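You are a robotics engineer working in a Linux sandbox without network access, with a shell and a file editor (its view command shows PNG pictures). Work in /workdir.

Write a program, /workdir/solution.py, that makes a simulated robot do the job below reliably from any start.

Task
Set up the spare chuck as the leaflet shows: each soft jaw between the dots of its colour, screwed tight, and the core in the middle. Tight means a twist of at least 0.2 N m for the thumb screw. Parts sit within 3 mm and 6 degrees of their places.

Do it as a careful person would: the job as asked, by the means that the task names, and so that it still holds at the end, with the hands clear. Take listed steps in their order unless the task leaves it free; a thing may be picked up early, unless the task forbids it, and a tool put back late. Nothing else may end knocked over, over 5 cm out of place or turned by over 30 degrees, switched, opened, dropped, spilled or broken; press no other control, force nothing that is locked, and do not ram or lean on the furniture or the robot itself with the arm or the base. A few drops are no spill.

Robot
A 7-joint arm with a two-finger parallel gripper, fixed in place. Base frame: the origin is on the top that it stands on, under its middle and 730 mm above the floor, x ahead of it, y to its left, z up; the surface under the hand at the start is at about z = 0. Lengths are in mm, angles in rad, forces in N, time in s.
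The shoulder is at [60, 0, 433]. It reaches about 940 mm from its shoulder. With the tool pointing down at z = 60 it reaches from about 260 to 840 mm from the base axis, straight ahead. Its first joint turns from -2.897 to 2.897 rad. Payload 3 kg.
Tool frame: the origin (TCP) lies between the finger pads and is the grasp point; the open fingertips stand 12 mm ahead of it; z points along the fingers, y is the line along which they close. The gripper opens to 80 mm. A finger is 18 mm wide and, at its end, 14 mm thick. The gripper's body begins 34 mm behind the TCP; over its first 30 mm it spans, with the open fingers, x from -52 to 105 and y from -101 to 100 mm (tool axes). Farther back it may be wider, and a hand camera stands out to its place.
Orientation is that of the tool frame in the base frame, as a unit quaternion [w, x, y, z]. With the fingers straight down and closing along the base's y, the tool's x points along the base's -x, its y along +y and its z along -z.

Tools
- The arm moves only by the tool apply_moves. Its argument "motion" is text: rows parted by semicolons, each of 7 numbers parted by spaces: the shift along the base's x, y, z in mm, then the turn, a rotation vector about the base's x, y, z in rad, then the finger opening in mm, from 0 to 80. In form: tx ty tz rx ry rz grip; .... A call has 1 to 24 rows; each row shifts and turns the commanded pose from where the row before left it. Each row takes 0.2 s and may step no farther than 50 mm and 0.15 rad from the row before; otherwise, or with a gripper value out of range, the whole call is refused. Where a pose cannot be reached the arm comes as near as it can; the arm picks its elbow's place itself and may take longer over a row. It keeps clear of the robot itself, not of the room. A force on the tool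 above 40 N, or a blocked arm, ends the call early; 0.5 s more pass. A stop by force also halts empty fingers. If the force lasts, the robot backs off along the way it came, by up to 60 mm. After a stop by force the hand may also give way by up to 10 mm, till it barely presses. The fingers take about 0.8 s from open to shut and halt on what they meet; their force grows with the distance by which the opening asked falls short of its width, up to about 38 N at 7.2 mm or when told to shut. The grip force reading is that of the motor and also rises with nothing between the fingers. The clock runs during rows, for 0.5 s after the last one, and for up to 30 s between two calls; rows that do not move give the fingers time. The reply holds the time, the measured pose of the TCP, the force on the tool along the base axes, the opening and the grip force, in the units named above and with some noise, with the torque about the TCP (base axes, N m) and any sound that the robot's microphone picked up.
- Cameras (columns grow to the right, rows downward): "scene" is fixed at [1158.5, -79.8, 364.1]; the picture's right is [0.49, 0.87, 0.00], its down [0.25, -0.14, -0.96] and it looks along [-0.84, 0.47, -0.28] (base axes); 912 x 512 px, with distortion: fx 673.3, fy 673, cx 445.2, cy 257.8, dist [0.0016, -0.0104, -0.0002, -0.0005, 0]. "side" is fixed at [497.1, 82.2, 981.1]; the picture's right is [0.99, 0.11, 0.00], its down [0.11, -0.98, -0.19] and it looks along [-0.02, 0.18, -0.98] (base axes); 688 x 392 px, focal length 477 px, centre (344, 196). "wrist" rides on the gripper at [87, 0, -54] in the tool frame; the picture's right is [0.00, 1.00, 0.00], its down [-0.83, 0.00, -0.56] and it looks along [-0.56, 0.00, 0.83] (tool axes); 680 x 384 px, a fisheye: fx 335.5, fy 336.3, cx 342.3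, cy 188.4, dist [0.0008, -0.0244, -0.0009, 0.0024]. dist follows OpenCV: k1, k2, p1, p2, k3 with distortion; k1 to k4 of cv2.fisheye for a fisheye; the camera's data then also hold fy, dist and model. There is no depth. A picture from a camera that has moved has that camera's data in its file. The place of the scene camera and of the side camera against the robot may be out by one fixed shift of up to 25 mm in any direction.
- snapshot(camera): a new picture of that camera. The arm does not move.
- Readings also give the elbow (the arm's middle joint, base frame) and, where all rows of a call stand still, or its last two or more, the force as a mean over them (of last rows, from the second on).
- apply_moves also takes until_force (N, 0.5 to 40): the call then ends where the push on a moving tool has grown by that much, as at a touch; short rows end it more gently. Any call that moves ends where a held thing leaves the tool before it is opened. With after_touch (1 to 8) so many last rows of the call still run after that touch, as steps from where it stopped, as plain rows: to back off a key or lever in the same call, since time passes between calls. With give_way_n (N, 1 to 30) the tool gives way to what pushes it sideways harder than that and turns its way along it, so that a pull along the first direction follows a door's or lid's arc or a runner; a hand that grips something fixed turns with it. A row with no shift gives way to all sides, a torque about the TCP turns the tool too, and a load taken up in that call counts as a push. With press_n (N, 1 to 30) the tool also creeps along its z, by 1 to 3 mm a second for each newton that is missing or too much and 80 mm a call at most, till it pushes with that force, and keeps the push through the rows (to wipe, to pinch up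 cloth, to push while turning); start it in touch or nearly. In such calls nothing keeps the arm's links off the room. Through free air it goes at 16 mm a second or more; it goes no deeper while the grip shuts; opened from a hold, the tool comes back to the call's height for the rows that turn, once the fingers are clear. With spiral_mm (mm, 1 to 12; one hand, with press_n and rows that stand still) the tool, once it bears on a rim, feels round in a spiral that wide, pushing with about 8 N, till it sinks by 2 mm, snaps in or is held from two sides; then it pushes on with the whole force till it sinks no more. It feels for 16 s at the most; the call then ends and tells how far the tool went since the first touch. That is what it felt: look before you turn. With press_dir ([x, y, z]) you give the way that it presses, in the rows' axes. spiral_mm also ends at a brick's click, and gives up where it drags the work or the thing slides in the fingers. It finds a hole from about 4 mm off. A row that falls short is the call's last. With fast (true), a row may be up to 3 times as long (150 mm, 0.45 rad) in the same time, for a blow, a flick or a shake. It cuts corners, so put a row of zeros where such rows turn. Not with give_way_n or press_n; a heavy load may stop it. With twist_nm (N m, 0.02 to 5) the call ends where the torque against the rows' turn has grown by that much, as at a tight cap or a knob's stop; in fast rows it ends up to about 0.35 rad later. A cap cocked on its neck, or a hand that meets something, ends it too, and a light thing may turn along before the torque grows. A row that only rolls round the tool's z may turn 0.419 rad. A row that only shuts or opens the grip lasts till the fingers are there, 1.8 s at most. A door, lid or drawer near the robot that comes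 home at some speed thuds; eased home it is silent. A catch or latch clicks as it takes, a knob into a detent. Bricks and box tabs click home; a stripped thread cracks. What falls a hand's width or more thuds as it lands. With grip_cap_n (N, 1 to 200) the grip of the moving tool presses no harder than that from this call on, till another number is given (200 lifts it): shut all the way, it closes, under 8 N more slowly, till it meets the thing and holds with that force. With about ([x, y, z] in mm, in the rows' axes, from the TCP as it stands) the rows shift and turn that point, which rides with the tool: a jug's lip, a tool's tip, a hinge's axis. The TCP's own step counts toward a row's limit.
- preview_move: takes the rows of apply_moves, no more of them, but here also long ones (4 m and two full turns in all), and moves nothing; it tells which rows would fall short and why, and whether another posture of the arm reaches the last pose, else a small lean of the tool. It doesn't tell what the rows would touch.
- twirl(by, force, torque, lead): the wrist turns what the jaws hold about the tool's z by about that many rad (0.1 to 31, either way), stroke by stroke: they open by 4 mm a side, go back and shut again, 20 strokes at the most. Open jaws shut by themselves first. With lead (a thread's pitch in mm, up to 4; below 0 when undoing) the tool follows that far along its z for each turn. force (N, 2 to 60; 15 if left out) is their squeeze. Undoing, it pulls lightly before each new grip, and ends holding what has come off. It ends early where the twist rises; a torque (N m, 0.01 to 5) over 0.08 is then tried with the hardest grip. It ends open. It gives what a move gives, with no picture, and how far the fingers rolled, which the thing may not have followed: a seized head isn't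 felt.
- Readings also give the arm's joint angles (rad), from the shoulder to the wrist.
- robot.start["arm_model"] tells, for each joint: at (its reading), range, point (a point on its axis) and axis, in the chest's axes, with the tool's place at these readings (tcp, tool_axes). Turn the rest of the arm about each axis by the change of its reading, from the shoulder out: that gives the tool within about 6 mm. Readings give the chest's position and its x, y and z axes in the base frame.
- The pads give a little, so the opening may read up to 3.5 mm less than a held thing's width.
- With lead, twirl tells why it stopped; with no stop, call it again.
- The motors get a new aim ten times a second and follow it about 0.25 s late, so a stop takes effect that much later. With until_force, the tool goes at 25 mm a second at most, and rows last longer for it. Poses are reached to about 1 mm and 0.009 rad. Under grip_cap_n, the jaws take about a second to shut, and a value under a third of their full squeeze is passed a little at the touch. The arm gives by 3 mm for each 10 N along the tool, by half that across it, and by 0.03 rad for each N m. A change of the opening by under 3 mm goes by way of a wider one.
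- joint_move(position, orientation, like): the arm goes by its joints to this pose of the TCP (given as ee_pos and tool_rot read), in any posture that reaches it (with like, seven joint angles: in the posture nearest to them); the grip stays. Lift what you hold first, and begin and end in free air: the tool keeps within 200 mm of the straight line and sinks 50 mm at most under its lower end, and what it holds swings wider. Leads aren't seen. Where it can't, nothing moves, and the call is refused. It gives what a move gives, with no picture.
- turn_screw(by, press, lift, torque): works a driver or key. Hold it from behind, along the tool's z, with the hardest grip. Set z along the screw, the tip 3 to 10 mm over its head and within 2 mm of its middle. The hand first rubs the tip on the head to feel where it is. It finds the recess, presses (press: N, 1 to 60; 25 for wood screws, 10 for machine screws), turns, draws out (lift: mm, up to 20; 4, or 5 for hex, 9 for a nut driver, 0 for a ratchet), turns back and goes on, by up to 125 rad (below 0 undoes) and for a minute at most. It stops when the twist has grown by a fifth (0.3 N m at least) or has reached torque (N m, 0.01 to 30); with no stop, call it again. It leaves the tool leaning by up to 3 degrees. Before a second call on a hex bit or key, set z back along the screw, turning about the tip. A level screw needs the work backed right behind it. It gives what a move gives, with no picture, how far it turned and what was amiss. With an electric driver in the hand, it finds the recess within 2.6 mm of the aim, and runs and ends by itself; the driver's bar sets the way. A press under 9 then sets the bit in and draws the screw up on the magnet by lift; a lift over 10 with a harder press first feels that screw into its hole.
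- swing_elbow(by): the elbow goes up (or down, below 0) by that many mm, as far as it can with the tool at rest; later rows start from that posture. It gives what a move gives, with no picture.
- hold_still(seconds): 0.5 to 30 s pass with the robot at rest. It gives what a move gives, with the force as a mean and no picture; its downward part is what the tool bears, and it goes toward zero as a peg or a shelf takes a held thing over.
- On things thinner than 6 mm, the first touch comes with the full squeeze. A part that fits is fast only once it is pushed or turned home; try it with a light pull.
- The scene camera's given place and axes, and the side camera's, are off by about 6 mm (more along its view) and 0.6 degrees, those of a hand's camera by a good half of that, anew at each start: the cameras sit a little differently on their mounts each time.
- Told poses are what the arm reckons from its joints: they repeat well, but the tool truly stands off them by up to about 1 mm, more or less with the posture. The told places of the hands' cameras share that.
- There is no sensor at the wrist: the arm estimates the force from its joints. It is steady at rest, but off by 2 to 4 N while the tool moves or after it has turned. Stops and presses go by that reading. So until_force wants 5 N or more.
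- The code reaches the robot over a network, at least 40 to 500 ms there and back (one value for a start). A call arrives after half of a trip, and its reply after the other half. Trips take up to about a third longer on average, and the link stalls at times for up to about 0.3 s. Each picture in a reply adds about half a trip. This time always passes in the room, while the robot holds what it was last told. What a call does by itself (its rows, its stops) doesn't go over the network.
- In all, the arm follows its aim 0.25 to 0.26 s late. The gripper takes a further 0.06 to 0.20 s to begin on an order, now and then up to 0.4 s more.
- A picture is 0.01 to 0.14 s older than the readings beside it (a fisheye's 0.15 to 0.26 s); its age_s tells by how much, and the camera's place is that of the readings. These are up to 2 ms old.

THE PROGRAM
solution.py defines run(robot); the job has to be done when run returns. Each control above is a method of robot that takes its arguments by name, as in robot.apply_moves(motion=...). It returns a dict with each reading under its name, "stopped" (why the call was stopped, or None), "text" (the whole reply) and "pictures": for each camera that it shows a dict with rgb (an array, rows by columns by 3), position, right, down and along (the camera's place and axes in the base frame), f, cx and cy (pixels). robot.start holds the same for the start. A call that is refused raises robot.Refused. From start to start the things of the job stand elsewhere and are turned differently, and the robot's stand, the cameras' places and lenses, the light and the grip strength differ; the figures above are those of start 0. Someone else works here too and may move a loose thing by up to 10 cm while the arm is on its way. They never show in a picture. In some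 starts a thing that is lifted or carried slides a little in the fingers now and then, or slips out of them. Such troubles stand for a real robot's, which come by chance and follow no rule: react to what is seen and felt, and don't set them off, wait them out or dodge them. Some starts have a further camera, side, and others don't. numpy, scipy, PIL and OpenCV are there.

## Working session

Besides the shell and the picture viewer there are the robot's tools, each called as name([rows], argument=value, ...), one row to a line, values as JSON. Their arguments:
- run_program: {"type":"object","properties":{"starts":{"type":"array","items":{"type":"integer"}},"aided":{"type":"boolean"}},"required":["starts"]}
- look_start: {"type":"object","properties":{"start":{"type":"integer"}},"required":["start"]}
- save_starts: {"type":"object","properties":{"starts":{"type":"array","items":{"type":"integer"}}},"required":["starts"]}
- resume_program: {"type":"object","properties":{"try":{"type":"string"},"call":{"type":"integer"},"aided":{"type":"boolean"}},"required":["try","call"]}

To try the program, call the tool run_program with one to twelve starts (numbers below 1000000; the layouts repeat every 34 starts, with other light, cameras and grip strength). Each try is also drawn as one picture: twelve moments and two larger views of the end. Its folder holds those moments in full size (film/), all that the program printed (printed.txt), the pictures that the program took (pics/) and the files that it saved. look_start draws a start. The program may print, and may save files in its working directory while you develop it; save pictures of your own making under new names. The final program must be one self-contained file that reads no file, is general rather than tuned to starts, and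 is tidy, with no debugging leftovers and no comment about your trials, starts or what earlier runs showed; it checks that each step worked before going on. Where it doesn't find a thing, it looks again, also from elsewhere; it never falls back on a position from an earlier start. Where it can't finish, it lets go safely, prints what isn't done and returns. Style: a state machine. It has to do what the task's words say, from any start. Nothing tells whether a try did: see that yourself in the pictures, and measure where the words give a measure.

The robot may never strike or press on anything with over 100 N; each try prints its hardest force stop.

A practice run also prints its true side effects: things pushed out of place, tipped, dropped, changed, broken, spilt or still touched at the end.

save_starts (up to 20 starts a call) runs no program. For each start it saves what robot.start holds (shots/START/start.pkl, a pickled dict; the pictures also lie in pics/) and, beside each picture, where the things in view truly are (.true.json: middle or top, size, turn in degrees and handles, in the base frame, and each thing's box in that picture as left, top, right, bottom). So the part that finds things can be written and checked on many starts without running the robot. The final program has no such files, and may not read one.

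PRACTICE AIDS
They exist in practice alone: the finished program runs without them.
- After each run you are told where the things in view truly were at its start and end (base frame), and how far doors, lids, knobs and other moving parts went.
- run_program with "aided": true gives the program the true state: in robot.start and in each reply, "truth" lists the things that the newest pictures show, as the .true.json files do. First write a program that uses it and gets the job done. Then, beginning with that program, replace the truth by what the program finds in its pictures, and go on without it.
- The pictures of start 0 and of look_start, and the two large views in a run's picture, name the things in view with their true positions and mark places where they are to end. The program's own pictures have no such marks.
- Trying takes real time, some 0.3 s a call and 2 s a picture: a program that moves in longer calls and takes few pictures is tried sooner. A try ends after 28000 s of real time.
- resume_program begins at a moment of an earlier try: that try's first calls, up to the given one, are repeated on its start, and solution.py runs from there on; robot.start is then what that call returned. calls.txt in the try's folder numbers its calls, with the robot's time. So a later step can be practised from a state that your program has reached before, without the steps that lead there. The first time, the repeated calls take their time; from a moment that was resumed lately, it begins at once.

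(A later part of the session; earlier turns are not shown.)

```bash
cd /workdir; cat src/j_job.py
```

```text
# ---------------------------------------------------------------------------------------------
# The job
# ---------------------------------------------------------------------------------------------

SEARCH_AZIMUTHS = (0.3, -0.7, 1.2, -1.6, 2.1)
# Views of the chuck that calibrate the camera: turn from the chuck's azimuth, slant, distance, aim to the side.
CALIBRATION_VIEWS = ((0, 0.2, 280, 0), (-1.4, 0.6, 170, 70), (0, 0.6, 150, 0), (1.4, 0, 170, -90), (2.6, 0.4, 200, 90))
SURVEY_TARGETS = grid((-330, -110, 110, 330), (-90, 110), [20])
SEARCH_CELLS = grid(np.arange(-540, 541, 40), np.arange(-320, 321, 40), [22])
# Where a part is tried in turn, along and across the camera's view from where its seat is seen.
TRIES = ((0, 0), (1.7, 0), (-1.7, 0), (3.4, 0), (-3.4, 0), (5.1, 0), (-5.1, 0), (0, 1.4), (0, -1.4))
THREAD_PITCH, TORQUE_NEEDED, TIGHTENING_TORQUE = 1.25, 0.2, 0.32
MOST_SETBACKS, MOST_SEARCH_VIEWS, MOST_PICKS = 30, 50, 40


class State(Enum):
    FIND_CHUCK = auto()
    SURVEY = auto()
    CHOOSE = auto()
    SEARCH = auto()
    APPROACH = auto()
    PICK = auto()
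    INSERT = auto()
    SET_DOWN = auto()
    CHECK_SEAT = auto()
    TIGHTEN = auto()
    RECOVER = auto()
    TAKE_STOCK = auto()
    FINAL_CHECK = auto()
    PARK = auto()
    DONE = auto()


class Job:
    """The state machine: each state is the method of the same name and returns the next state."""

    def __init__(self, robot):
        self.arm, self.scene, self.calibration = Arm(robot), Scene(), Calibration()
        self.planner = TransferPlanner(self.arm, self.scene)
        self.transfer = None
        self.held = None            # the part in the hand, in the tool's frame
        self.trails = {}            # for each kind, where a part of it that is out of sight was last
        self.fresh = []             # parts seen from close by since the last pick
        self.tight = []             # seats whose screws are tight
        self.setbacks = self.picks = 0
        self.detours = 0            # parts set down since one was last seated

    def run(self):
        state = State.FIND_CHUCK
        while state is not State.DONE:
            try:
                state = getattr(self, state.name.lower())()
            except Setback as setback:
                print(f"{state.name.lower()}: {setback}")
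                state = State.DONE if state is State.PARK else self.after_setback(State.RECOVER)
        undone = [seat.name + " (not tight)" * seat.filled for seat in self.scene.seats if not self.is_done(seat)]
        print("Not done: " + ", ".join(undone) if undone else "The chuck is set up.")

    # ----- What the states share -----

    def after_setback(self, state, weight=1):
        """The state to go on with, unless too much has gone wrong. There are a few more tries to put a part down."""
        self.setbacks += weight
        return state if self.setbacks < MOST_SETBACKS + 4 * (self.held is not None) else State.PARK

    def is_done(self, seat):
        return seat.filled and (seat.kind is not SCREW or seat in self.tight)

    def current_step(self):
        return next((step for step in self.scene.steps if not all(map(self.is_done, step))), [])

    def riders(self):
        """Points that ride with the tool."""
        points = hand_points(self.arm.width)
        return points if self.held is None else np.r_[points, self.held.skin(8)]

    def travel(self, goal):
        for posture in self.planner.route(goal, self.riders()):
            self.arm.swing(posture)

    def snap(self):
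        self.arm.call("hold_still", seconds=0.5)
        data = self.arm.robot.snapshot(camera="wrist")["pictures"]["wrist"]
        return Picture(data, self.calibration, hand_in_view(self.arm.tool, self.arm.width))

    def look(self, target, distance, **wishes):
        """A list with one picture of a target, or an empty one if the camera can't get to see it."""
        for posture in islice(self.planner.viewpoints(target, distance, self.riders(), **wishes), 4):
            if self.planner.has_route(posture, self.riders()):
                self.travel(posture)
                return [self.snap()]
        return []

    def look_round(self, target, distance, count, avoid=()):
        """Pictures of a target from different sides, away from the places to avoid."""
        pictures = []
        for _ in range(count):
            pictures += self.look(target, distance, slant=0.45, avoid=[*avoid, *(picture.eye for picture in pictures)])
        return pictures

    def views(self, pictures, body):
        """Pictures as views of a body, with all else that may hide it."""
        others = [other for other in self.scene.obstacles(body) if not isinstance(other, Part)
                  or np.linalg.norm(other.position - body.position) > 9]
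        if self.held is not None:
            others.append(replace(self.held, pose=self.arm.tool @ self.held.pose))
        return [View(picture, others, None if body is self.scene.chuck else body.position) for picture in pictures]

    def see_chuck(self, pictures):
        """Correct the chuck's pose from pictures of it, if they show enough of it."""
        views = self.views(pictures, self.scene.chuck)
        if sum(len(view.outline(self.scene.chuck).points) for view in views) < 100:
            return
        chuck = fit_edges(self.scene.chuck, views, on_the_level(2, 0.02), (6, 3, 2))
        share = share_met(chuck, views)
        if share < 0.3:
            raise Setback("the chuck is not seen where it was")
        if share > 0.5:
            self.scene.chuck = chuck

    def see_seated(self, seat, pictures, raised=0.0):
        """The part in a seat as the pictures show it, or None if they don't show it there."""
        expected = self.scene.fitted(seat)
        expected.pose = shifted(expected.pose, raised * Z)
        views = self.views(pictures, expected)
        part = fit_edges(expected, views, np.diag([1, 1, 0.7, 0.01, 0.01, 0.03]))
        sighting = appraise(part, views)
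        in_place = (np.linalg.norm(part.position - expected.position) < 2.7
                    and np.linalg.norm(turn_between(expected.pose, part.pose)) < 0.1)
        return sighting if in_place and sighting.quality > (0.55 if seat.kind is TENON else 0.45) else None

    def screw_height(self, seat, pictures):
        """How far a screw stands above its tight position, or None if it is not in its hole."""
        sightings = [self.see_seated(seat, pictures, raised) for raised in np.linspace(0, SCREW.thread + 2, 5)]
        best = max(filter(None, sightings), key=lambda sighting: sighting.support, default=None)
        return best and best.part.position[2] - self.scene.fitted(seat).position[2]

    def is_filled(self, seat, pictures):
        return (self.screw_height if seat.kind is SCREW else self.see_seated)(seat, pictures) is not None

    def examine(self, seat):
        """Look at a seat from outside the chuck, then from the sides, till its part is seen in it; whether it is.

        A tenon block must be seen from two sides, as a tipped one can look right from one.
        """
        place = self.scene.fitted(seat)
        heading = np.arctan2(place.pose[1, 0], place.pose[0, 0]) + np.pi
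        top = place.position * (1, 1, 0) + Z * (place.skin()[:, 2].max() + 8)
        seat.filled = True      # the hand keeps clear of what may be there
        pictures, needed = [], 2 if seat.kind is TENON else 1
        for side in (0, 1.6, -1.6, 0.8):
            pictures += self.look(top, 150, slant=0.6, heading=heading + side)
            self.see_chuck(pictures[-1:])
            if len(pictures) >= needed and self.is_filled(seat, pictures[-needed:]):
                return True
        seat.filled = False
        self.trails[seat.kind] = [place.position] + self.trails.get(seat.kind, [])
        return False

    def review(self, count):
        """Look round the chuck, and closer at each seat of the steps so far that is not as it is thought to be."""
        scene = self.scene
        pictures = self.look_round(scene.chuck.position + 130 * Z, 145, count)
        if not pictures:
            raise Setback("the camera cannot be brought to the chuck")
        self.see_chuck(pictures)
        for seat in scene.seats:
            due = seat.filled or seat in self.current_step()
            if due and not scene.covers(seat) and self.is_filled(seat, pictures) != seat.filled:
                self.examine(seat)
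        self.tight = [seat for seat in self.tight if seat.filled]

    def note(self, sightings):
        """Enter sightings among the loose parts, in place of what they overlap."""
        for sighting in sightings:
            part = sighting.part
            self.scene.loose = [other for other in self.scene.loose if other.distance(part.position) > 5] + [part]

    def forget(self, part):
        self.scene.loose.remove(part)
        self.trails[part.kind] = [part.position]

    def wanted_kinds(self):
        return [kind for kind in KINDS if self.scene.open_seats(kind)]

    def missing_kinds(self):
        """The kinds of the step in hand of which too few loose parts are known."""
        return [kind for kind in KINDS if any(seat.kind is kind for seat in self.current_step())
                and sum(part.kind is kind for part in self.scene.loose) < len(self.scene.open_seats(kind))]

    def next_parts(self):
        """The known parts for the step in hand. Few seats suit those that lie, and screws off the rack may topple."""
        kinds = [seat.kind for seat in self.current_step() if not seat.filled]
        return sorted((part for part in self.scene.loose if part.kind in kinds),
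                      key=lambda part: (part not in self.fresh, not part.lies, self.planner.lift_for(part)))

    def inspect(self, point, avoid):
        """Look closely round a point and enter the parts there; they are returned."""
        pictures = self.look_round(point, 190, 2, avoid)
        known = [part for part in self.scene.loose if np.linalg.norm(part.position - point) > 40]
        sightings = find_parts(pictures, self.wanted_kinds(), self.scene, lost=self.missing_kinds(),
                               near=(point, 130), least=0.54, known=known)
        self.note(sightings)
        self.fresh += [sighting.part for sighting in sightings]
        avoid += [picture.eye for picture in pictures]
        for sighting in sightings:
            if sighting.part.shape is JAW_SHAPE and sighting.part.lies:
                self.tell_faces(sighting.part)
        return [sighting.part for sighting in sightings]

    def tell_faces(self, jaw):
        """Look at the two faces of a lying jaw that have holes in them, to see which way round it lies."""
        heading = np.arctan2(jaw.pose[1, 2], jaw.pose[0, 2])
        pictures = [picture for side in (0, np.pi)
                    for picture in self.look(jaw.position, 140, slant=0.8, heading=heading + side, without=jaw)]
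        if pictures:
            views = self.views(pictures, jaw)
            jaw.pose = max(look_alikes(jaw, views), key=lambda twin: appraise(twin, views).support).pose

    def lies_otherwise(self, jaw, picture):
        """Whether a close picture shows a jaw another way round or up than was thought; it is then entered anew."""
        others = [other for other in self.scene.loose if other is not jaw]
        support = appraise(jaw, self.views([picture], jaw)).support
        sightings = find_parts([picture], [jaw.kind], self.scene, lost=[jaw.kind],
                               near=(jaw.position, 15), least=0.7, known=others)
        better = [sighting for sighting in sightings if sighting.support > support + 0.5
                  and np.linalg.norm(turn_between(sighting.part.pose, jaw.pose)) > 0.5]
        self.note(better)
        return bool(better)

    def check_grip(self):
        if not self.transfer.grasp.fits(self.arm.width):
            raise Setback(f"the fingers are {self.arm.width:.0f} mm apart, not on the {self.transfer.part.kind.name}")

    def see_in_hand(self, picture):
        """Correct the pose of the part in the hand. If it has slid, its way to the goal is planned anew."""
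        self.check_grip()
        tool, grasp = self.arm.tool, self.transfer.grasp
        part = find_in_hand(replace(self.held, pose=tool @ self.held.pose), picture, tool)
        held = np.linalg.inv(tool) @ part.pose
        self.held = replace(part, pose=held)
        if np.linalg.norm(np.r_[held[:3, 3] - grasp.held[:3, 3], 45 * turn_between(grasp.held, held)]) > 4:
            print(f"the {part.kind.name} has slid in the fingers")
            grasp.tool, grasp.held, grasp.slid = grasp.tool @ grasp.held @ np.linalg.inv(held), held, True
            transfer = self.planner.aimed(self.transfer, self.planner.goals_like(self.transfer.goal, part.kind))
            if transfer is None:
                raise Setback(f"the {part.kind.name} cannot be put in its place as it is held")
            self.transfer = transfer
            self.travel(transfer.hover)

    def pull_to(self, goal):
        """Draw the part in the hand straight to a pose. If it catches, ease off and try again, then give it up."""
        for _ in range(3):
            self.arm.slide(goal, pace=6, until_force=20)
            if not self.arm.stopped:
                return
            if "force" not in self.arm.stopped:
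                raise Setback(f"lifting was stopped: {self.arm.stopped}")
        self.held = None
        raise Setback(f"the {self.transfer.part.kind.name} does not come free")

    def sinks_in(self, home):
        """Lower the part in the hand till it bears, feeling for its seat if need be; whether it is in.

        A part that has slid may hang higher or lower than it looks, so it is felt in too; but the core has room to
        spare. A screw is not rubbed round the rim, as it would tilt in the fingers.
        """
        arm, kind, rise, slid = self.arm, self.held.kind, self.transfer.goal.rise, self.transfer.grasp.slid
        arm.slide(shifted(home, ((rise or -2) - 5 * slid) * Z), pace=2.5, until_force=6)
        high = arm.position[2] - home[2, 3] > rise + 2
        if kind is not SCREW and (high or slid and kind is not CORE):
            arm.rows(np.zeros(6), 5, press_n=8, press_dir=[0, 0, -1], spiral_mm=3.5)
            if "sank" not in arm.stopped:
                return False
        return -4 - 4 * slid < arm.position[2] - home[2, 3] < min(rise + 3.5 + 2 * slid, kind.entry - 3)

    def offset_of_mouth(self, seat, picture):
        """How far the hole that a screw must enter lies beside its thread; the jaw has some play."""
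        if seat.kind is SCREW:
            jaw = self.scene.steps[2][self.scene.steps[3].index(seat)]
            sighting = self.see_seated(jaw, [picture])
            if sighting:
                offset = outward(sighting.part.pose, JAW_HOLE) - outward(self.scene.fitted(jaw).pose, JAW_HOLE)
                return offset[0] * (1, 1, 0)
        return np.zeros(3)

    def resists_turning(self):
        """Grip the screw between the fingers and turn it a little; whether it took the tightening torque."""
        self.arm.set_opening(0)
        self.arm.rows(np.r_[0, 0, 0, -0.04 * Z], 14, twist_nm=TIGHTENING_TORQUE + 0.03)
        return "torque grew" in self.arm.stopped

    def twirls_home(self):
        """Give the screw between the fingers some turns; whether it took the tightening torque."""
        self.arm.call("twirl", by=18, force=15, torque=TIGHTENING_TORQUE, lead=THREAD_PITCH)
        slipped_at = re.search(r"too hard.* ([\d.]+) N m", self.arm.stopped)
        return "torque asked" in self.arm.stopped or bool(slipped_at) and float(slipped_at[1]) > TORQUE_NEEDED + 0.06

    def let_go(self):
        """Open the fingers a little and draw them back."""
        self.arm.set_opening(self.transfer.grasp.release)
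        self.held = None
        self.arm.slide(drawn_back(self.arm.tool, 20), pace=8)
        self.arm.slide(drawn_back(self.arm.tool, 45))

    def withdraw(self):
        """Open the fingers, draw them back from what is near, and raise the hand."""
        arm = self.arm
        arm.set_opening(max(arm.width + RELEASE, 30))
        if self.scene.clearance(outward(arm.tool, self.riders())) < 25:
            arm.slide(drawn_back(arm.tool, 60), pace=10, until_force=15)
        arm.slide(shifted(arm.tool, max(230 - arm.position[2], 0) * Z))

    # ----- The states -----

    def find_chuck(self):
        for azimuth in SEARCH_AZIMUTHS:
            heading = turn(Z, azimuth)
            tool = pose(heading @ (370, 0, 450) + (60, 0, 0), tool_rotation(azimuth, 0.3))
            self.travel(self.arm.kinematics.solve(tool[None])[0][0])
            frame, score = find_dots(self.snap(), heading @ (450, 0, 0), 600)
            if score > 4:
                break
        else:
            raise Setback("the chuck is not in sight")
        self.scene.chuck, self.scene.board = Body(CHUCK, frame), Body(BOARD, frame)
        azimuth, pictures, chucks = np.arctan2(frame[1, 3], frame[0, 3]), [], []
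        for swing, slant, distance, side in CALIBRATION_VIEWS:
            target = self.scene.chuck.position + turn(Z, azimuth + swing) @ (0, side, 63)
            for picture in self.look(target, distance, slant=slant, heading=azimuth + swing):
                frame, score = find_dots(picture, self.scene.chuck.position, 130)
                if score > 3.5:
                    self.scene.chuck, self.scene.board = Body(CHUCK, frame), Body(BOARD, frame)
                    pictures.append(picture)
                    chucks.append(self.scene.chuck)
        if len(pictures) < 3:
            raise Setback("too few pictures show the chuck")
        chuck = calibrate(pictures, chucks, self.calibration)
        if share_met(chuck, [View(picture) for picture in pictures]) < 0.55:
            raise Setback("the pictures of the chuck disagree")
        self.scene.chuck, self.scene.board = chuck, Body(BOARD, chuck.pose)
        self.calibration.done = True
        return State.SURVEY

    def survey(self):
        targets, pictures = list(outward(self.scene.board.pose, SURVEY_TARGETS)), []
        while targets:
            nearest = np.argmin(np.linalg.norm(np.array(targets) - self.arm.position, axis=1))
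            pictures += self.look(targets.pop(nearest), 290)
        self.scene.loose = []
        sightings = find_parts(pictures, self.wanted_kinds(), self.scene, least=0.52)
        for kind in KINDS:
            alike = sorted((sighting for sighting in sightings if sighting.part.kind is kind),
                           key=lambda sighting: -sighting.quality)
            self.note(alike[:len(self.scene.open_seats(kind))])
        return State.CHOOSE

    def choose(self):
        """Plan the next transfer for the step in hand."""
        step, parts = self.current_step(), self.next_parts()
        self.scene.loose = [part for part in self.scene.loose if self.scene.open_seats(part.kind)]
        if not step:
            return State.FINAL_CHECK
        if any(seat.filled and not self.is_done(seat) for seat in step):
            return State.TIGHTEN
        if self.picks >= MOST_PICKS:
            return State.PARK
        for transfer in self.planner.transfers(parts):
            if self.planner.has_route(transfer.approach, self.riders()):
                self.transfer = transfer
                return State.APPROACH
        for part in parts:
            print(f"choose: no way to take the {part.kind.name} as it was seen")
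            self.forget(part)
        return self.after_setback(State.SEARCH, 3 * bool(parts))

    def search(self):
        """Look for a missing part of the step in hand: where one was last, then wherever has been seen least."""
        scene, kinds = self.scene, self.missing_kinds()
        if not kinds:
            return State.CHOOSE
        cells = outward(scene.board.pose, SEARCH_CELLS)
        cells[:, 2] += 70 * (scene.chuck.distance(cells) < 5)
        cells = cells[(scene.clearance(cells[:, None]) > 4) & (cells[:, 0] > -60)]
        seen = 0.006 * np.maximum(SHEET.distance(inward(scene.board.pose, cells * (1, 1, 0))), 0)
        trail = [point for kind in kinds for point in self.trails.get(kind, [])]
        if trail:
            seen += np.min([np.linalg.norm((cells - point)[:, :2], axis=1) for point in trail], 0) / 400
        eyes, close_eyes, inspected = [], [], []
        for _ in range(MOST_SEARCH_VIEWS):
            cell = seen.argmin()
            seen += 0.5 * (np.linalg.norm(cells - cells[cell], axis=1) < 50)
            for picture in self.look(cells[cell], 240, avoid=eyes):
                eyes.append(picture.eye)
                shown = View(picture, scene.obstacles()).shows(cells)
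                seen += shown * ramp(np.linalg.norm(cells - picture.eye, axis=1), 340, 240)
                clues = find_parts([picture], self.wanted_kinds(), scene, kinds, least=0.45, known=scene.loose)
                for clue in sorted(clues, key=lambda clue: -clue.quality):
                    point = clue.part.showy_point
                    if clue.part.kind in kinds and sum(np.linalg.norm(point - other) < 25 for other in inspected) < 2:
                        inspected.append(point)
                        if any(part.kind in kinds for part in self.inspect(point, close_eyes)):
                            return State.CHOOSE
        if not eyes:
            raise Setback("the camera cannot be brought over the bench")
        print(f"search: no {kinds[0].name} is to be found")
        return State.CHOOSE if self.next_parts() else State.PARK

    def approach(self):
        """Go in front of the part and take a last look at it and at what is round it."""
        transfer, arm = self.transfer, self.arm
        arm.set_opening(transfer.grasp.opening)
        self.travel(transfer.approach)
        picture, part = self.snap(), transfer.part
        views = self.views([picture], part)
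        hidden = len(views[0].outline(part).points) < 0.6 * len(View(picture).outline(part).points)
        if not (hidden and part in self.fresh):
            seen = fit_edges(part, views, on_the_level(3, 0.1), (8, 4, 2.5, 2))
            if hidden or appraise(seen, views).quality < (0.4 if part.kind is TENON else 0.55):
                print(f"approach: the {part.kind.name} is not seen where it was")
                self.forget(part)
                return self.after_setback(State.SEARCH)
            transfer.grasp.tool = seen.pose @ np.linalg.inv(part.pose) @ transfer.grasp.tool
            part.pose = seen.pose
        kinds = [kind for kind in self.wanted_kinds() if kind is not TENON]     # one picture is too little for those
        self.note(find_parts([picture], kinds, self.scene, near=(part.position, 130), least=0.62,
                             known=self.scene.loose))
        path = np.array(self.planner.pick_path(transfer.grasp.tool, transfer.lift))
        postures = arm.kinematics.solve(path, np.tile(arm.angles, (len(path), 1)))[0]
        if (self.planner.room_along(path, postures, transfer.grasp.opening, part) < 0.5
                or part.shape is JAW_SHAPE and self.lies_otherwise(part, picture)):
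            self.fresh.append(part)
            return self.after_setback(State.CHOOSE)
        return State.PICK

    def pick(self):
        transfer, arm = self.transfer, self.arm
        tool = transfer.grasp.tool
        self.picks, self.fresh = self.picks + 1, []
        self.forget(transfer.part)
        arm.settle(drawn_back(tool, 32))
        arm.slide(tool, pace=5, until_force=8)
        if arm.stopped and np.linalg.norm(arm.position - tool[:3, 3]) > 2.5:
            raise Setback(f"the hand met something on its way to the {transfer.part.kind.name}")
        held = transfer.grasp.held.copy()
        held[[0, 2], 3] = inward(arm.tool, transfer.part.position)[[0, 2]]
        arm.set_opening(0)
        self.check_grip()
        self.held = replace(transfer.part, pose=held)
        for goal in (shifted(tool, transfer.lift * Z), drawn_back(shifted(tool, transfer.lift * Z), 50)):
            self.pull_to(goal)
        self.check_grip()
        return State.INSERT if transfer.goal.seat else State.SET_DOWN

    def insert(self):
        """Bring the part over its seat, look at both, and lower it in."""
        arm, kind, seat = self.arm, self.held.kind, self.transfer.goal.seat
        self.travel(self.transfer.hover)
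        for along, across in TRIES if kind is SCREW else TRIES[:3]:
            picture, hover = self.snap(), arm.tool
            self.see_chuck([picture])
            offset = self.offset_of_mouth(seat, picture) + along * np.cross(Z, hover[:3, 1]) + across * hover[:3, 1]
            self.see_in_hand(picture)
            if kind is TENON and self.transfer.grasp.slid:
                raise Setback("the tenon block is held by too little to be pushed in")
            home = self.scene.chuck.pose @ self.transfer.goal.place @ np.linalg.inv(self.held.pose)
            arm.slide(shifted(home, offset + (kind.entry + 10) * Z), pace=5, until_force=10)
            arm.settle(shifted(home, offset + (kind.entry + 5) * Z))
            inside = self.sinks_in(home)
            self.check_grip()
            if inside:
                self.let_go()
                return State.CHECK_SEAT
            print(f"insert: the {seat.name} does not go in")
            arm.slide(shifted(arm.tool, (home[2, 3] + kind.entry + 6 - arm.position[2]) * Z), pace=8)
            arm.slide(shifted(home, (kind.entry + HOVER) * Z), pace=12)
        raise Setback(f"the {seat.name} did not go in")

    def set_down(self):
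        self.travel(self.transfer.hover)
        self.check_grip()
        if not self.transfer.grasp.play:
            self.see_in_hand(self.snap())
        goal = self.transfer.goal.pose
        tool = goal @ np.linalg.inv(self.held.pose)
        self.arm.slide(shifted(tool, 15 * Z), pace=12)
        self.arm.slide(shifted(tool, -2 * Z), pace=3, until_force=5)
        self.let_go()
        self.planner.shun(self.transfer)
        self.trails[self.transfer.part.kind] = [goal[:3, 3]]
        self.inspect(goal[:3, 3], [])
        self.detours += 1
        return State.TAKE_STOCK if self.detours % 4 else State.SURVEY

    def check_seat(self):
        seat = self.transfer.goal.seat
        self.trails[seat.kind] = []
        if not self.examine(seat):
            raise Setback(f"the {seat.name} is not seen in its place")
        print(f"{seat.name}: in place")
        self.planner.mishaps, self.detours = [], 0
        return State.CHOOSE

    def tighten(self):
        arm = self.arm
        seat = next(seat for seat in self.current_step() if seat.filled and not self.is_done(seat))
        arm.set_opening(38)
        head = self.scene.fitted(seat).position + (24 + SCREW.thread) * Z
        tools = pose(head, tool_rotation(np.arange(24) * np.pi / 12, 0))
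        choice = self.planner.cheapest([[tool, drawn_back(tool, 60)] for tool in tools], np.zeros(24), 38, None)
        if choice is None:
            raise Setback(f"the {seat.name} is out of reach")
        self.travel(choice[2])
        above, felt = drawn_back(tools[choice[1]], 60), False
        for _ in range(9):
            pictures = [self.snap()]
            self.see_chuck(pictures)
            height = self.screw_height(seat, pictures)
            if height is None:
                raise Setback(f"the {seat.name} is not seen in its hole")
            if felt and height < 2.6:
                print(f"{seat.name}: tight")
                self.tight.append(seat)
                return State.CHOOSE
            tool = pose(self.scene.fitted(seat).position + (24 + max(height, 3.5)) * Z, above[:3, :3])
            arm.settle(shifted(tool, 20 * Z))
            arm.slide(tool, pace=5, until_force=8)
            if arm.stopped:
                raise Setback(f"the hand met something on its way to the {seat.name}")
            felt = height < 3 and self.resists_turning() or self.twirls_home()
            arm.set_opening(38)
            arm.slide(shifted(arm.tool, 20 * Z), pace=10)
            arm.slide(shifted(arm.tool, (above[2, 3] - arm.position[2]) * Z))
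            arm.swing(choice[2])
        raise Setback(f"the {seat.name} does not get tight")

    def recover(self):
        """Get the hand free, and put down what it still holds."""
        arm = self.arm
        if self.transfer:
            self.planner.shun(self.transfer)
        if self.held is not None and self.transfer.grasp.fits(arm.width):
            arm.slide(shifted(arm.tool, 30 * Z), pace=8, until_force=15)
            transfer = self.planner.put_back(self.transfer)
            if transfer:
                self.transfer = transfer
                return State.SET_DOWN
        if self.held is not None:
            self.trails[self.held.kind] = list(np.linspace(self.transfer.part.position, arm.position, 5))
            self.held = None
        self.withdraw()
        return State.TAKE_STOCK if self.calibration.done else State.FIND_CHUCK

    def take_stock(self):
        """Find the chuck anew and see which seats are filled."""
        for picture in self.look(self.scene.chuck.position + 80 * Z, 280):
            views = self.views([picture], self.scene.chuck)
            guesses = self.scene.chuck, Body(CHUCK, find_dots(picture, self.scene.chuck.position, 150)[0])
            chucks = [fit_edges(guess, views, on_the_level(3, 0.03), (6, 3, 2)) for guess in guesses]
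            chuck = max(chucks, key=lambda chuck: share_met(chuck, views))
            if share_met(chuck, views) > 0.45:
                self.scene.move_chuck(chuck)
        self.review(2)
        return State.SEARCH

    def final_check(self):
        self.review(3)
        return State.CHOOSE if self.current_step() else State.PARK

    def park(self):
        self.withdraw()
        return State.DONE


def run(robot):
    Job(robot).run()
```

```bash
cd /workdir; cat src/h_transfers.py; cat src/d_scene.py
```

```text
# ---------------------------------------------------------------------------------------------
# Planning how a part is taken and where it is put
# ---------------------------------------------------------------------------------------------

PITCHES = np.radians([0, 10, -10, 20, -20, 28, -28, 35, -35, 40, 45, 50, 55, 60])
# Twists and offsets from which closing fingers sweep a part to where they can hold it.
SWEEPS = [*product((0.26, -0.26, 0.52, -0.52, 0.78), [0]), *product([0], (14, -14, 26, -26)),
          *product((0.4, -0.4), (22, -22))]
STAND_OFF = 70.0        # the hand comes and leaves along its fingers over this distance
HOVER = 38.0            # a part waits this far above the rim of its seat
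RELEASE = 9.0           # the fingers open by this much to let go
LEAST_ROOM = 1.8        # between the hand and anything else
DOUBT = 2.2             # more is left next to other loose parts, whose places are less sure
LEAST_CONTACT = 20      # mm² between a pad and a part


@dataclass
class Style:
    """A way to take a part, in its own frame."""
    closing: np.ndarray
    hold: np.ndarray
    pitch: float
    higher: float           # the pads take it that much higher than they could
    price: float
    rise: float = None      # for a part that is to end upright: how far it need not go into its seat
    tip: float = 0.0        # for a part that is set down: how far it is tipped over, or left leaning
    twist: float = 0.0      # the fingers close that much askew to it
    aside: float = 0.0      # and that far beside it


@dataclass
class Grasp:
    tool: np.ndarray        # where the tool takes the part
    held: np.ndarray        # the part in the tool's frame
    width: float
    opening: float
    price: float
    play: float = 0.0       # how much wider the fingers may stay if they sweep it up
    slid: bool = False      # the part has moved between the pads since

    @property
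    def release(self):
        return self.width + self.play + RELEASE

    def fits(self, width):
        """Whether fingers that stand this far apart have the part between them."""
        return -4 < width - self.width < 2 + self.play


@dataclass
class Goal:
    pose: np.ndarray        # of the part, as it is let go
    drop: float             # how far it comes straight down to get there
    seat: Seat = None       # none if the part is only set down
    rise: float = 0.0       # how far it has yet to sink into its seat
    price: float = 0.0
    place: np.ndarray = None    # where it comes to rest in its seat, in the chuck's frame


@dataclass
class Transfer:
    part: Part
    grasp: Grasp
    lift: float             # straight up, before the hand draws back
    approach: np.ndarray    # the posture in front of the part
    price: float
    goal: Goal = None
    hover: np.ndarray = None    # the posture above the goal


def tilt_price(tilt):
    return 0.6 * np.abs(tilt) + 1.2 * tilt ** 2


def drawn_back(tool, distance):
    return shifted(tool, -distance * tool[:3, 2])


def grasps_of(part, style, scene):
    """The grasps of one style all round a part; they all hold it alike."""
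    kind, closing = part.kind, style.closing
    floor, hold = part.skin()[:, 2].min(), style.hold - closing * (closing @ style.hold)
    span = np.arange(0, 30, 0.25)
    width = 2 * span[kind.shape.distance(hold + span[:, None] * closing) <= 0].max()
    pad, grasps = grid(np.arange(-7.5, 8), [width / 2 - 0.15], np.arange(-6, 10)), []
    for symmetry in kind.symmetries:
        frame = pose(part.position, turn(Z, style.twist) @ part.pose[:3, :3] @ symmetry)
        across, axis = frame[:3, :3] @ closing, frame[:3, 2]
        if abs(across[2]) > 0.2 or kind is TENON and axis[2] < -0.5:
            continue
        down = unit(across * across[2] - Z)
        rotation = np.c_[np.cross(across, down), across, down] @ turn(Y, style.pitch)
        frame = shifted(frame, style.aside * across)
        tool, play, opening = pose(outward(frame, hold[None])[0], rotation), 0, width + 11
        if style.twist or style.aside:
            skin = inward(tool, part.skin(3))
            extent = skin[np.abs(skin[:, 0]) < 14, 1]
            play, opening = max(np.ptp(extent) - width, 0.1), 2 * np.abs(extent).max() + 11
        if style.rise is not None:
            if rotation[:, 2] @ axis > -0.4:
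                continue
            lowest = inward(frame, outward(tool, PAD_CORNERS))[:, 2].min()
            tool = shifted(tool, axis * max(kind.finger_floor - style.rise - lowest, 0))
        tool = shifted(tool, style.higher * Z)
        for points, room in ((fingers(round(opening)).surface(9), 2.5), (HAND_BODY.surface(24), 4)):
            points = outward(tool, points)
            lack = np.maximum(scene.ground_under(points), floor) + room - points[:, 2]
            tool = shifted(tool, max(lack.max(), 0) * Z)
        contact = np.sum(kind.shape.distance(inward(frame, outward(tool, pad))) < 0)
        contact *= 2.5 if kind.is_round and closing[2] == 0 else 1
        grasp = Grasp(tool, np.linalg.inv(tool) @ frame, width, opening, 2 * ramp(contact, 85, LEAST_CONTACT), play)
        if contact > LEAST_CONTACT and opening <= 80:
            grasps.append(grasp)
    return [grasp for grasp in grasps if not closes_on_more(grasp, part, scene)]


def closes_on_more(grasp, part, scene):
    """Whether the closing fingers, or the part if they push it, meet anything else."""
    openings = range(int(grasp.width), int(grasp.opening), 14)
    swept = [outward(grasp.tool, fingers(opening).surface(9)) for opening in openings]
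    if grasp.play:
        swept.append(outward(grasp.tool @ grasp.held, part.shape.surface(6)) + 2 * Z)
    return scene.clearance(np.concatenate(swept), part) < 1.5


class TransferPlanner(Planner):
    def __init__(self, arm, scene):
        super().__init__(arm, scene)
        self.mishaps = []       # poses of the tool in transfers that failed; the like of them cost more

    def shun(self, transfer):
        self.mishaps += [transfer.grasp.tool, transfer.goal.pose @ np.linalg.inv(transfer.grasp.held)]

    def cheapest(self, paths, prices, opening, part, load=None):
        """The price and index of the best path of the tool, and the posture at its second pose; or None.

        A path begins where the part is taken or let go. A load rides along its last two poses.
        """
        paths, body, tips = np.array(paths), HAND_BODY.surface(24), fingers(round(opening)).surface(9)
        angles, usable = self.kinematics.solve(paths[:, 0])
        slack = self.kinematics.slack(angles)
        indices = np.flatnonzero(usable & (slack > 0.1))
        ends, angles = paths[indices, 0], angles[indices]
        rooms = self.clearance(ends, angles, body), self.scene.clearance(outward(ends, tips))
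        prices = (np.array(prices)[indices] + 4 * np.maximum(0.45 - slack[indices], 0) + tilt_price(tilt_of(ends))
                  + 0.1 * self.effort(self.arm.angles, angles) + ramp(rooms[0], 12, 0) + ramp(rooms[1], 5, 0))
        for mishap in self.mishaps if len(ends) else []:
            gaps = np.c_[(ends - mishap)[:, :3, 3] / 40, turn_between(mishap, ends) / 0.3]
            prices += 0.7 * np.exp(-(gaps ** 2).sum(1))
        for best in np.argsort(prices):
            if min(rooms[0][best], rooms[1][best]) > LEAST_ROOM:
                path = paths[indices[best]]
                postures, reached = self.kinematics.solve(path, np.tile(angles[best], (len(path), 1)))
                if (reached.all() and self.kinematics.slack(postures).min() > 0.1
                        and self.room_along(path, postures, opening, part, load) > LEAST_ROOM):
                    return prices[best], indices[best], postures[1]
        return None

    def gaps_to_others(self, part, points):
        """How near some points come to each of the other loose parts."""
        return {other: other.distance(points).min() for other in self.scene.loose if other is not part
                and np.abs(points - other.position).max(-1).min() < 35 + FAR}

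    def room_along(self, path, postures, opening, part, load=None):
        points = hand_points(opening, fine=True)
        room = min([self.clearance(path, postures, points).min()]
                   + [gap - DOUBT for gap in self.gaps_to_others(part, outward(path, points)).values()])
        return room if load is None else min(room, self.scene.clearance(outward(path[-2:], load), part).min())

    def lift_for(self, part):
        """Far enough to draw a part out of a hole that it stands in."""
        foot = part.position * (1, 1, 0) + Z * (part.skin()[:, 2].min() + 6)
        return 42.0 if self.scene.clearance(foot[None], part) < 1 else 4.0

    def pick_path(self, tool, lift):
        lifted = shifted(tool, lift * Z)
        return ([tool] + [drawn_back(tool, distance) for distance in (STAND_OFF, 56, 44, 35, 27, 20, 13, 7)]
                + [lifted, drawn_back(lifted, 20), drawn_back(lifted, 50)])

    def aimed(self, transfer, goals):
        """A transfer with the best of some goals, or None."""
        tools = [goal.pose @ np.linalg.inv(transfer.grasp.held) for goal in goals]
        paths = [[tool] + [shifted(tool, share * goal.drop * Z) for share in (1, 0.6, 0.35, 0.15)]
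                 + [drawn_back(tool, distance) for distance in (10, 20, 32, 48, STAND_OFF)]
                 for tool, goal in zip(tools, goals)]
        put = self.cheapest(paths, [goal.price for goal in goals], transfer.grasp.release, transfer.part)
        return put and replace(transfer, goal=goals[put[1]], hover=put[2], price=transfer.price + put[0])

    def best_of(self, part, styles, goals_for):
        """The cheapest transfer of a part in one of some styles, or None."""
        best, lift = None, self.lift_for(part)
        for style in sorted(styles, key=lambda style: style.price + tilt_price(style.pitch)):
            if best and style.price + tilt_price(style.pitch) > best.price - 1:
                break
            grasps = grasps_of(part, style, self.scene)
            pick = grasps and self.cheapest([self.pick_path(grasp.tool, lift) for grasp in grasps],
                                            [grasp.price for grasp in grasps], grasps[0].opening, part,
                                            outward(grasps[0].held, part.shape.surface(6)))
            if pick:
                grasp = grasps[pick[1]]
                transfer = self.aimed(Transfer(part, grasp, lift, pick[2], style.price + pick[0]),
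                                      goals_for(style, grasp))
                best = min(filter(None, (best, transfer)), key=lambda transfer: transfer.price, default=None)
        return best

    def seat_goals(self, seats, rise):
        """Goals that let a part go that far above one of some seats."""
        kind = seats[0].kind
        places = [(seat, seat.place @ pose(kind.thread * Z, symmetry))
                  for seat in seats for symmetry in kind.symmetries if symmetry[2, 2] > 0]
        return [Goal(shifted(self.scene.chuck.pose @ place, rise * Z), HOVER + kind.entry - rise, seat, rise,
                     rise / kind.entry, place) for seat, place in places]

    def goals_like(self, goal, kind):
        """Goals that serve as well as a given one."""
        if goal.seat is None:
            return [replace(goal, pose=pose(goal.pose[:3, 3], yaw @ goal.pose[:3, :3])) for yaw in ROUND]
        return [other for share in (0, 0.25, 0.5) for other in self.seat_goals([goal.seat], share * kind.entry)]

    def to_seat(self, part):
        """A transfer of a part into an open seat, or None."""
        kind, seats = part.kind, self.scene.open_seats(part.kind)
        styles = [Style(closing, np.array(hold), pitch, higher, 0.4 * rank + index // 2 + 0.5 * share + higher / 8,
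                        rise=share * kind.entry)
                  for (rank, hold), (index, closing), (share, higher), pitch
                  in product(enumerate(kind.holds), enumerate(kind.closings),
                             ((0, 0), (0.25, 0), (0.5, 0), (0.25, 4), (0.5, 7)), PITCHES)]
        return self.best_of(part, styles, lambda style, grasp: self.seat_goals(seats, style.rise))

    def free_spots(self, part, far_from=()):
        """Places on the board in easy reach, with much room round them and still more round some points."""
        spots = outward(self.scene.board.pose, grid(np.arange(-350, 351, 25), np.arange(-80, 131, 25), [BOARD_TOP]))
        others = [body for body in self.scene.obstacles(part) if body is not self.scene.board]
        room = np.min([solid.distance(inward(self.scene.board.pose, spots)) for solid in BOARD.solids[1:]]
                      + [body.distance(spots + 20 * Z) for body in others]
                      + [np.linalg.norm(spots - point, axis=1) - 200 for point in far_from], axis=0)
        reach = np.linalg.norm((spots - self.kinematics.shoulder)[:, :2], axis=1)
        merit = np.minimum(room, 110) - 0.3 * np.maximum(np.abs(reach - 480) - 60, 0)
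        chosen = []
        for spot in spots[np.argsort(-merit)]:
            if len(chosen) < 5 and all(np.linalg.norm(spot - other) > 70 for other in chosen):
                chosen.append(spot)
        return chosen

    def set_down_goals(self, part, rotation, spots):
        """Goals that put a part on free spots. One that lies there should be easy to take from its top."""
        height = 0.5 - (part.shape.surface(3) @ rotation[2]).min()
        poses = pose(np.repeat(spots, len(ROUND), 0) + height * Z, np.tile(ROUND @ rotation, (len(spots), 1, 1)))
        prices = np.repeat(np.arange(len(spots)) * 0.3, len(ROUND))
        if abs(rotation[2, 2]) < 0.5:
            tools = pose(poses[:, :3, 3] + 30 * Z, tool_rotation(np.arctan2(poses[:, 1, 2], poses[:, 0, 2]), 0.8))
            angles, reached = self.kinematics.solve(tools)
            room = self.clearance(tools, angles, HAND_BODY.surface(24) - 20 * Z, part)
            prices += 3 * (~reached + ramp(self.kinematics.slack(angles), 0.45, 0.2) + ramp(room, 35, 15))
        return [Goal(frame, 60.0, price=price) for frame, price in zip(poses, prices)]

    def to_upright(self, part):
        """A transfer that stands a lying part on a free spot, or None. It rights itself from a small lean."""
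        kind, spots = part.kind, self.free_spots(part)
        if not part.lies:
            return None

        def goals_for(style, grasp):
            ahead, across = grasp.held[:2, :3]      # the tool's axes in the part's frame
            return self.set_down_goals(part, turn(across, -np.sign(ahead[2]) * style.tip), spots)

        styles = [Style(closing, np.array(hold), pitch, 0, 0.4 * rank + 3 * lean, share * kind.entry, lean)
                  for (rank, hold), closing, lean, share, pitch
                  in product(enumerate(kind.holds), kind.closings, kind.leans, (0, 0.5), PITCHES)]
        return self.best_of(part, styles, goals_for)

    def to_board(self, part, sweeping=False, far_from=()):
        """A transfer to a free spot, or None. A part that stands on its head is laid on its side there."""
        kind, spots = part.kind, self.free_spots(part, far_from)
        if kind is SCREW and part.pose[2, 2] > 0.5:     # it would not stand there
            return None

        def goals_for(style, grasp):
            return self.set_down_goals(part, grasp.tool[:3, :3] @ turn(Y, -style.tip) @ grasp.held[:3, :3], spots)

        inverted = kind is not TENON and part.pose[2, 2] < -0.5
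        holds, tips = ([kind.tail], np.radians([88, 76, 66])) if inverted else (kind.holds, [0])
        closings = zip(kind.closings[::-1], (0, 0, 3, 3)) if inverted else zip((*kind.closings, Z), 0.3 * np.arange(5))
        styles = [Style(closing, np.array(hold), pitch, higher, 0.4 * rank + price + order + higher / 8, tip=tip)
                  for (rank, hold), (closing, price), (order, tip), higher, pitch
                  in product(enumerate(holds), closings, enumerate(tips), (0, 4, 7), PITCHES)]
        if sweeping:
            styles = [replace(style, twist=twist, aside=aside, price=style.price + 3 * abs(twist) + abs(aside) / 12)
                      for style in styles if style.higher != 4 and tuple(style.hold) == holds[0]
                      for twist, aside in SWEEPS]
        return self.best_of(part, styles, goals_for)

    def transfers_of(self, parts):
        """Transfers that take one of some parts to a seat or nearer to that, the most direct first."""
        for plan in (self.to_seat, self.to_upright, self.to_board, partial(self.to_board, sweeping=True)):
            yield from filter(None, map(plan, parts))

    def in_the_way(self, part):
        """The loose parts that keep the hand from one which it could take if they were gone, the nearest first."""
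        loose, self.scene.loose = self.scene.loose, [part]
        transfer = next(self.transfers_of([part]), None)
        self.scene.loose = loose
        if transfer is None:
            return []
        path = np.array(self.pick_path(transfer.grasp.tool, transfer.lift))
        gaps = self.gaps_to_others(part, outward(path, hand_points(transfer.grasp.opening, fine=True)))
        return [other for other in sorted(gaps, key=gaps.get) if gaps[other] < 12]

    def transfers(self, parts):
        """The same, and after them transfers that make room for those."""
        yield from self.transfers_of(parts)
        for part in parts:
            yield from filter(None, map(partial(self.to_board, far_from=[part.position]), self.in_the_way(part)))

    def put_back(self, transfer):
        """The transfer of a part in the hand to a free spot, or else to where it was; it lies as it was taken."""
        taken = transfer.grasp.tool @ transfer.grasp.held
        goals = self.set_down_goals(transfer.part, taken[:3, :3], self.free_spots(transfer.part))
        return self.aimed(transfer, goals) or self.aimed(transfer, [Goal(taken, 60.0)])
# ---------------------------------------------------------------------------------------------
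# What is known of the bench
# ---------------------------------------------------------------------------------------------

FAR = 45.0              # clearances are not worked out beyond this
TALLEST_LOOSE = 62.0    # no loose part stands higher above the table


class Scene:
    def __init__(self):
        self.table, self.stand = Body(TABLE, pose()), Body(STAND, pose())
        self.board = self.chuck = None
        self.loose = []
        self.steps = leaflet_steps()

    @property
    def seats(self):
        return [seat for step in self.steps for seat in step]

    @property
    def leaflet(self):
        return Body(LEAFLET_AND_WALL, self.board.pose)

    def open_seats(self, kind):
        return [seat for seat in self.seats if seat.kind is kind and not seat.filled]

    def fitted(self, seat):
        return Part(seat.kind.shape, self.chuck.pose @ seat.place, seat.kind)

    def move_chuck(self, chuck):
        """If the chuck has gone far, the board and the parts on it have gone along."""
        self.chuck = chuck
        if np.linalg.norm(chuck.position - self.board.position) > 4:
            for part in self.loose:
                if self.ground_under(part.position):
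                    part.pose = chuck.pose @ np.linalg.inv(self.board.pose) @ part.pose
            self.board = Body(BOARD, chuck.pose)

    def covers(self, seat):
        """Whether a later part hides the part in a seat."""
        offsets = [(other.place - seat.place)[:3, 3] for other in self.seats if other.filled]
        return seat.kind in (STOP, TENON) and any(z > 0 and np.hypot(x, y) < 15 for x, y, z in offsets)

    def obstacles(self, without=None):
        """Everything that stands above the table."""
        bodies = [self.stand] + self.loose
        if self.chuck:
            bodies += [self.board, self.chuck, self.leaflet]
            bodies += [self.fitted(seat) for seat in self.seats if seat.filled]
        return [body for body in bodies if body is not without]

    def ground_under(self, points):
        """Height of the table or of the board's sheet."""
        local = inward(self.board.pose, points) * (1, 1, 0) + Z
        return np.where(SHEET.distance(local) < 0, BOARD_TOP, 0.0)

    def bears(self, point, height, within):
        """Whether the table, the board or the chuck has an upper face at this height under or near a point."""
        points = np.r_[circle(within, point, 8)[0], [point]] * (1, 1, 0) + height * Z
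        if height <= BOARD_TOP:
            return np.any((self.ground_under(points) == height) & (self.chuck.distance(points + 20 * Z) > 0))
        bodies = [self.chuck] + [self.fitted(seat) for seat in self.seats if seat.filled]
        under, over = (np.min([body.distance(points + rise * Z) for body in bodies], 0) for rise in (-1, 1))
        return np.any((under < 0) & (over > 0))

    def clearance(self, points, without=None, padding=0.0):
        """For each set of points (the last axis but one), how near it comes to anything."""
        nearest = points[..., 2] - padding
        for body in self.obstacles(without):
            if isinstance(body, Part) or body is self.chuck:
                size = 100 if body is self.chuck else 35
                near = np.abs(points - body.position).max(-1) < size + FAR + np.max(padding)
                gap = np.full(near.shape, np.inf)
                gap[near] = body.distance(points[near])
            else:
                gap = body.distance(points)
            nearest = np.minimum(nearest, gap - padding)
        return np.minimum(nearest.min(-1), FAR)

    def in_sight(self, eye, points, without=None):
        return ~np.any([body.hides(eye, points) for body in self.obstacles(without)], axis=0)
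```

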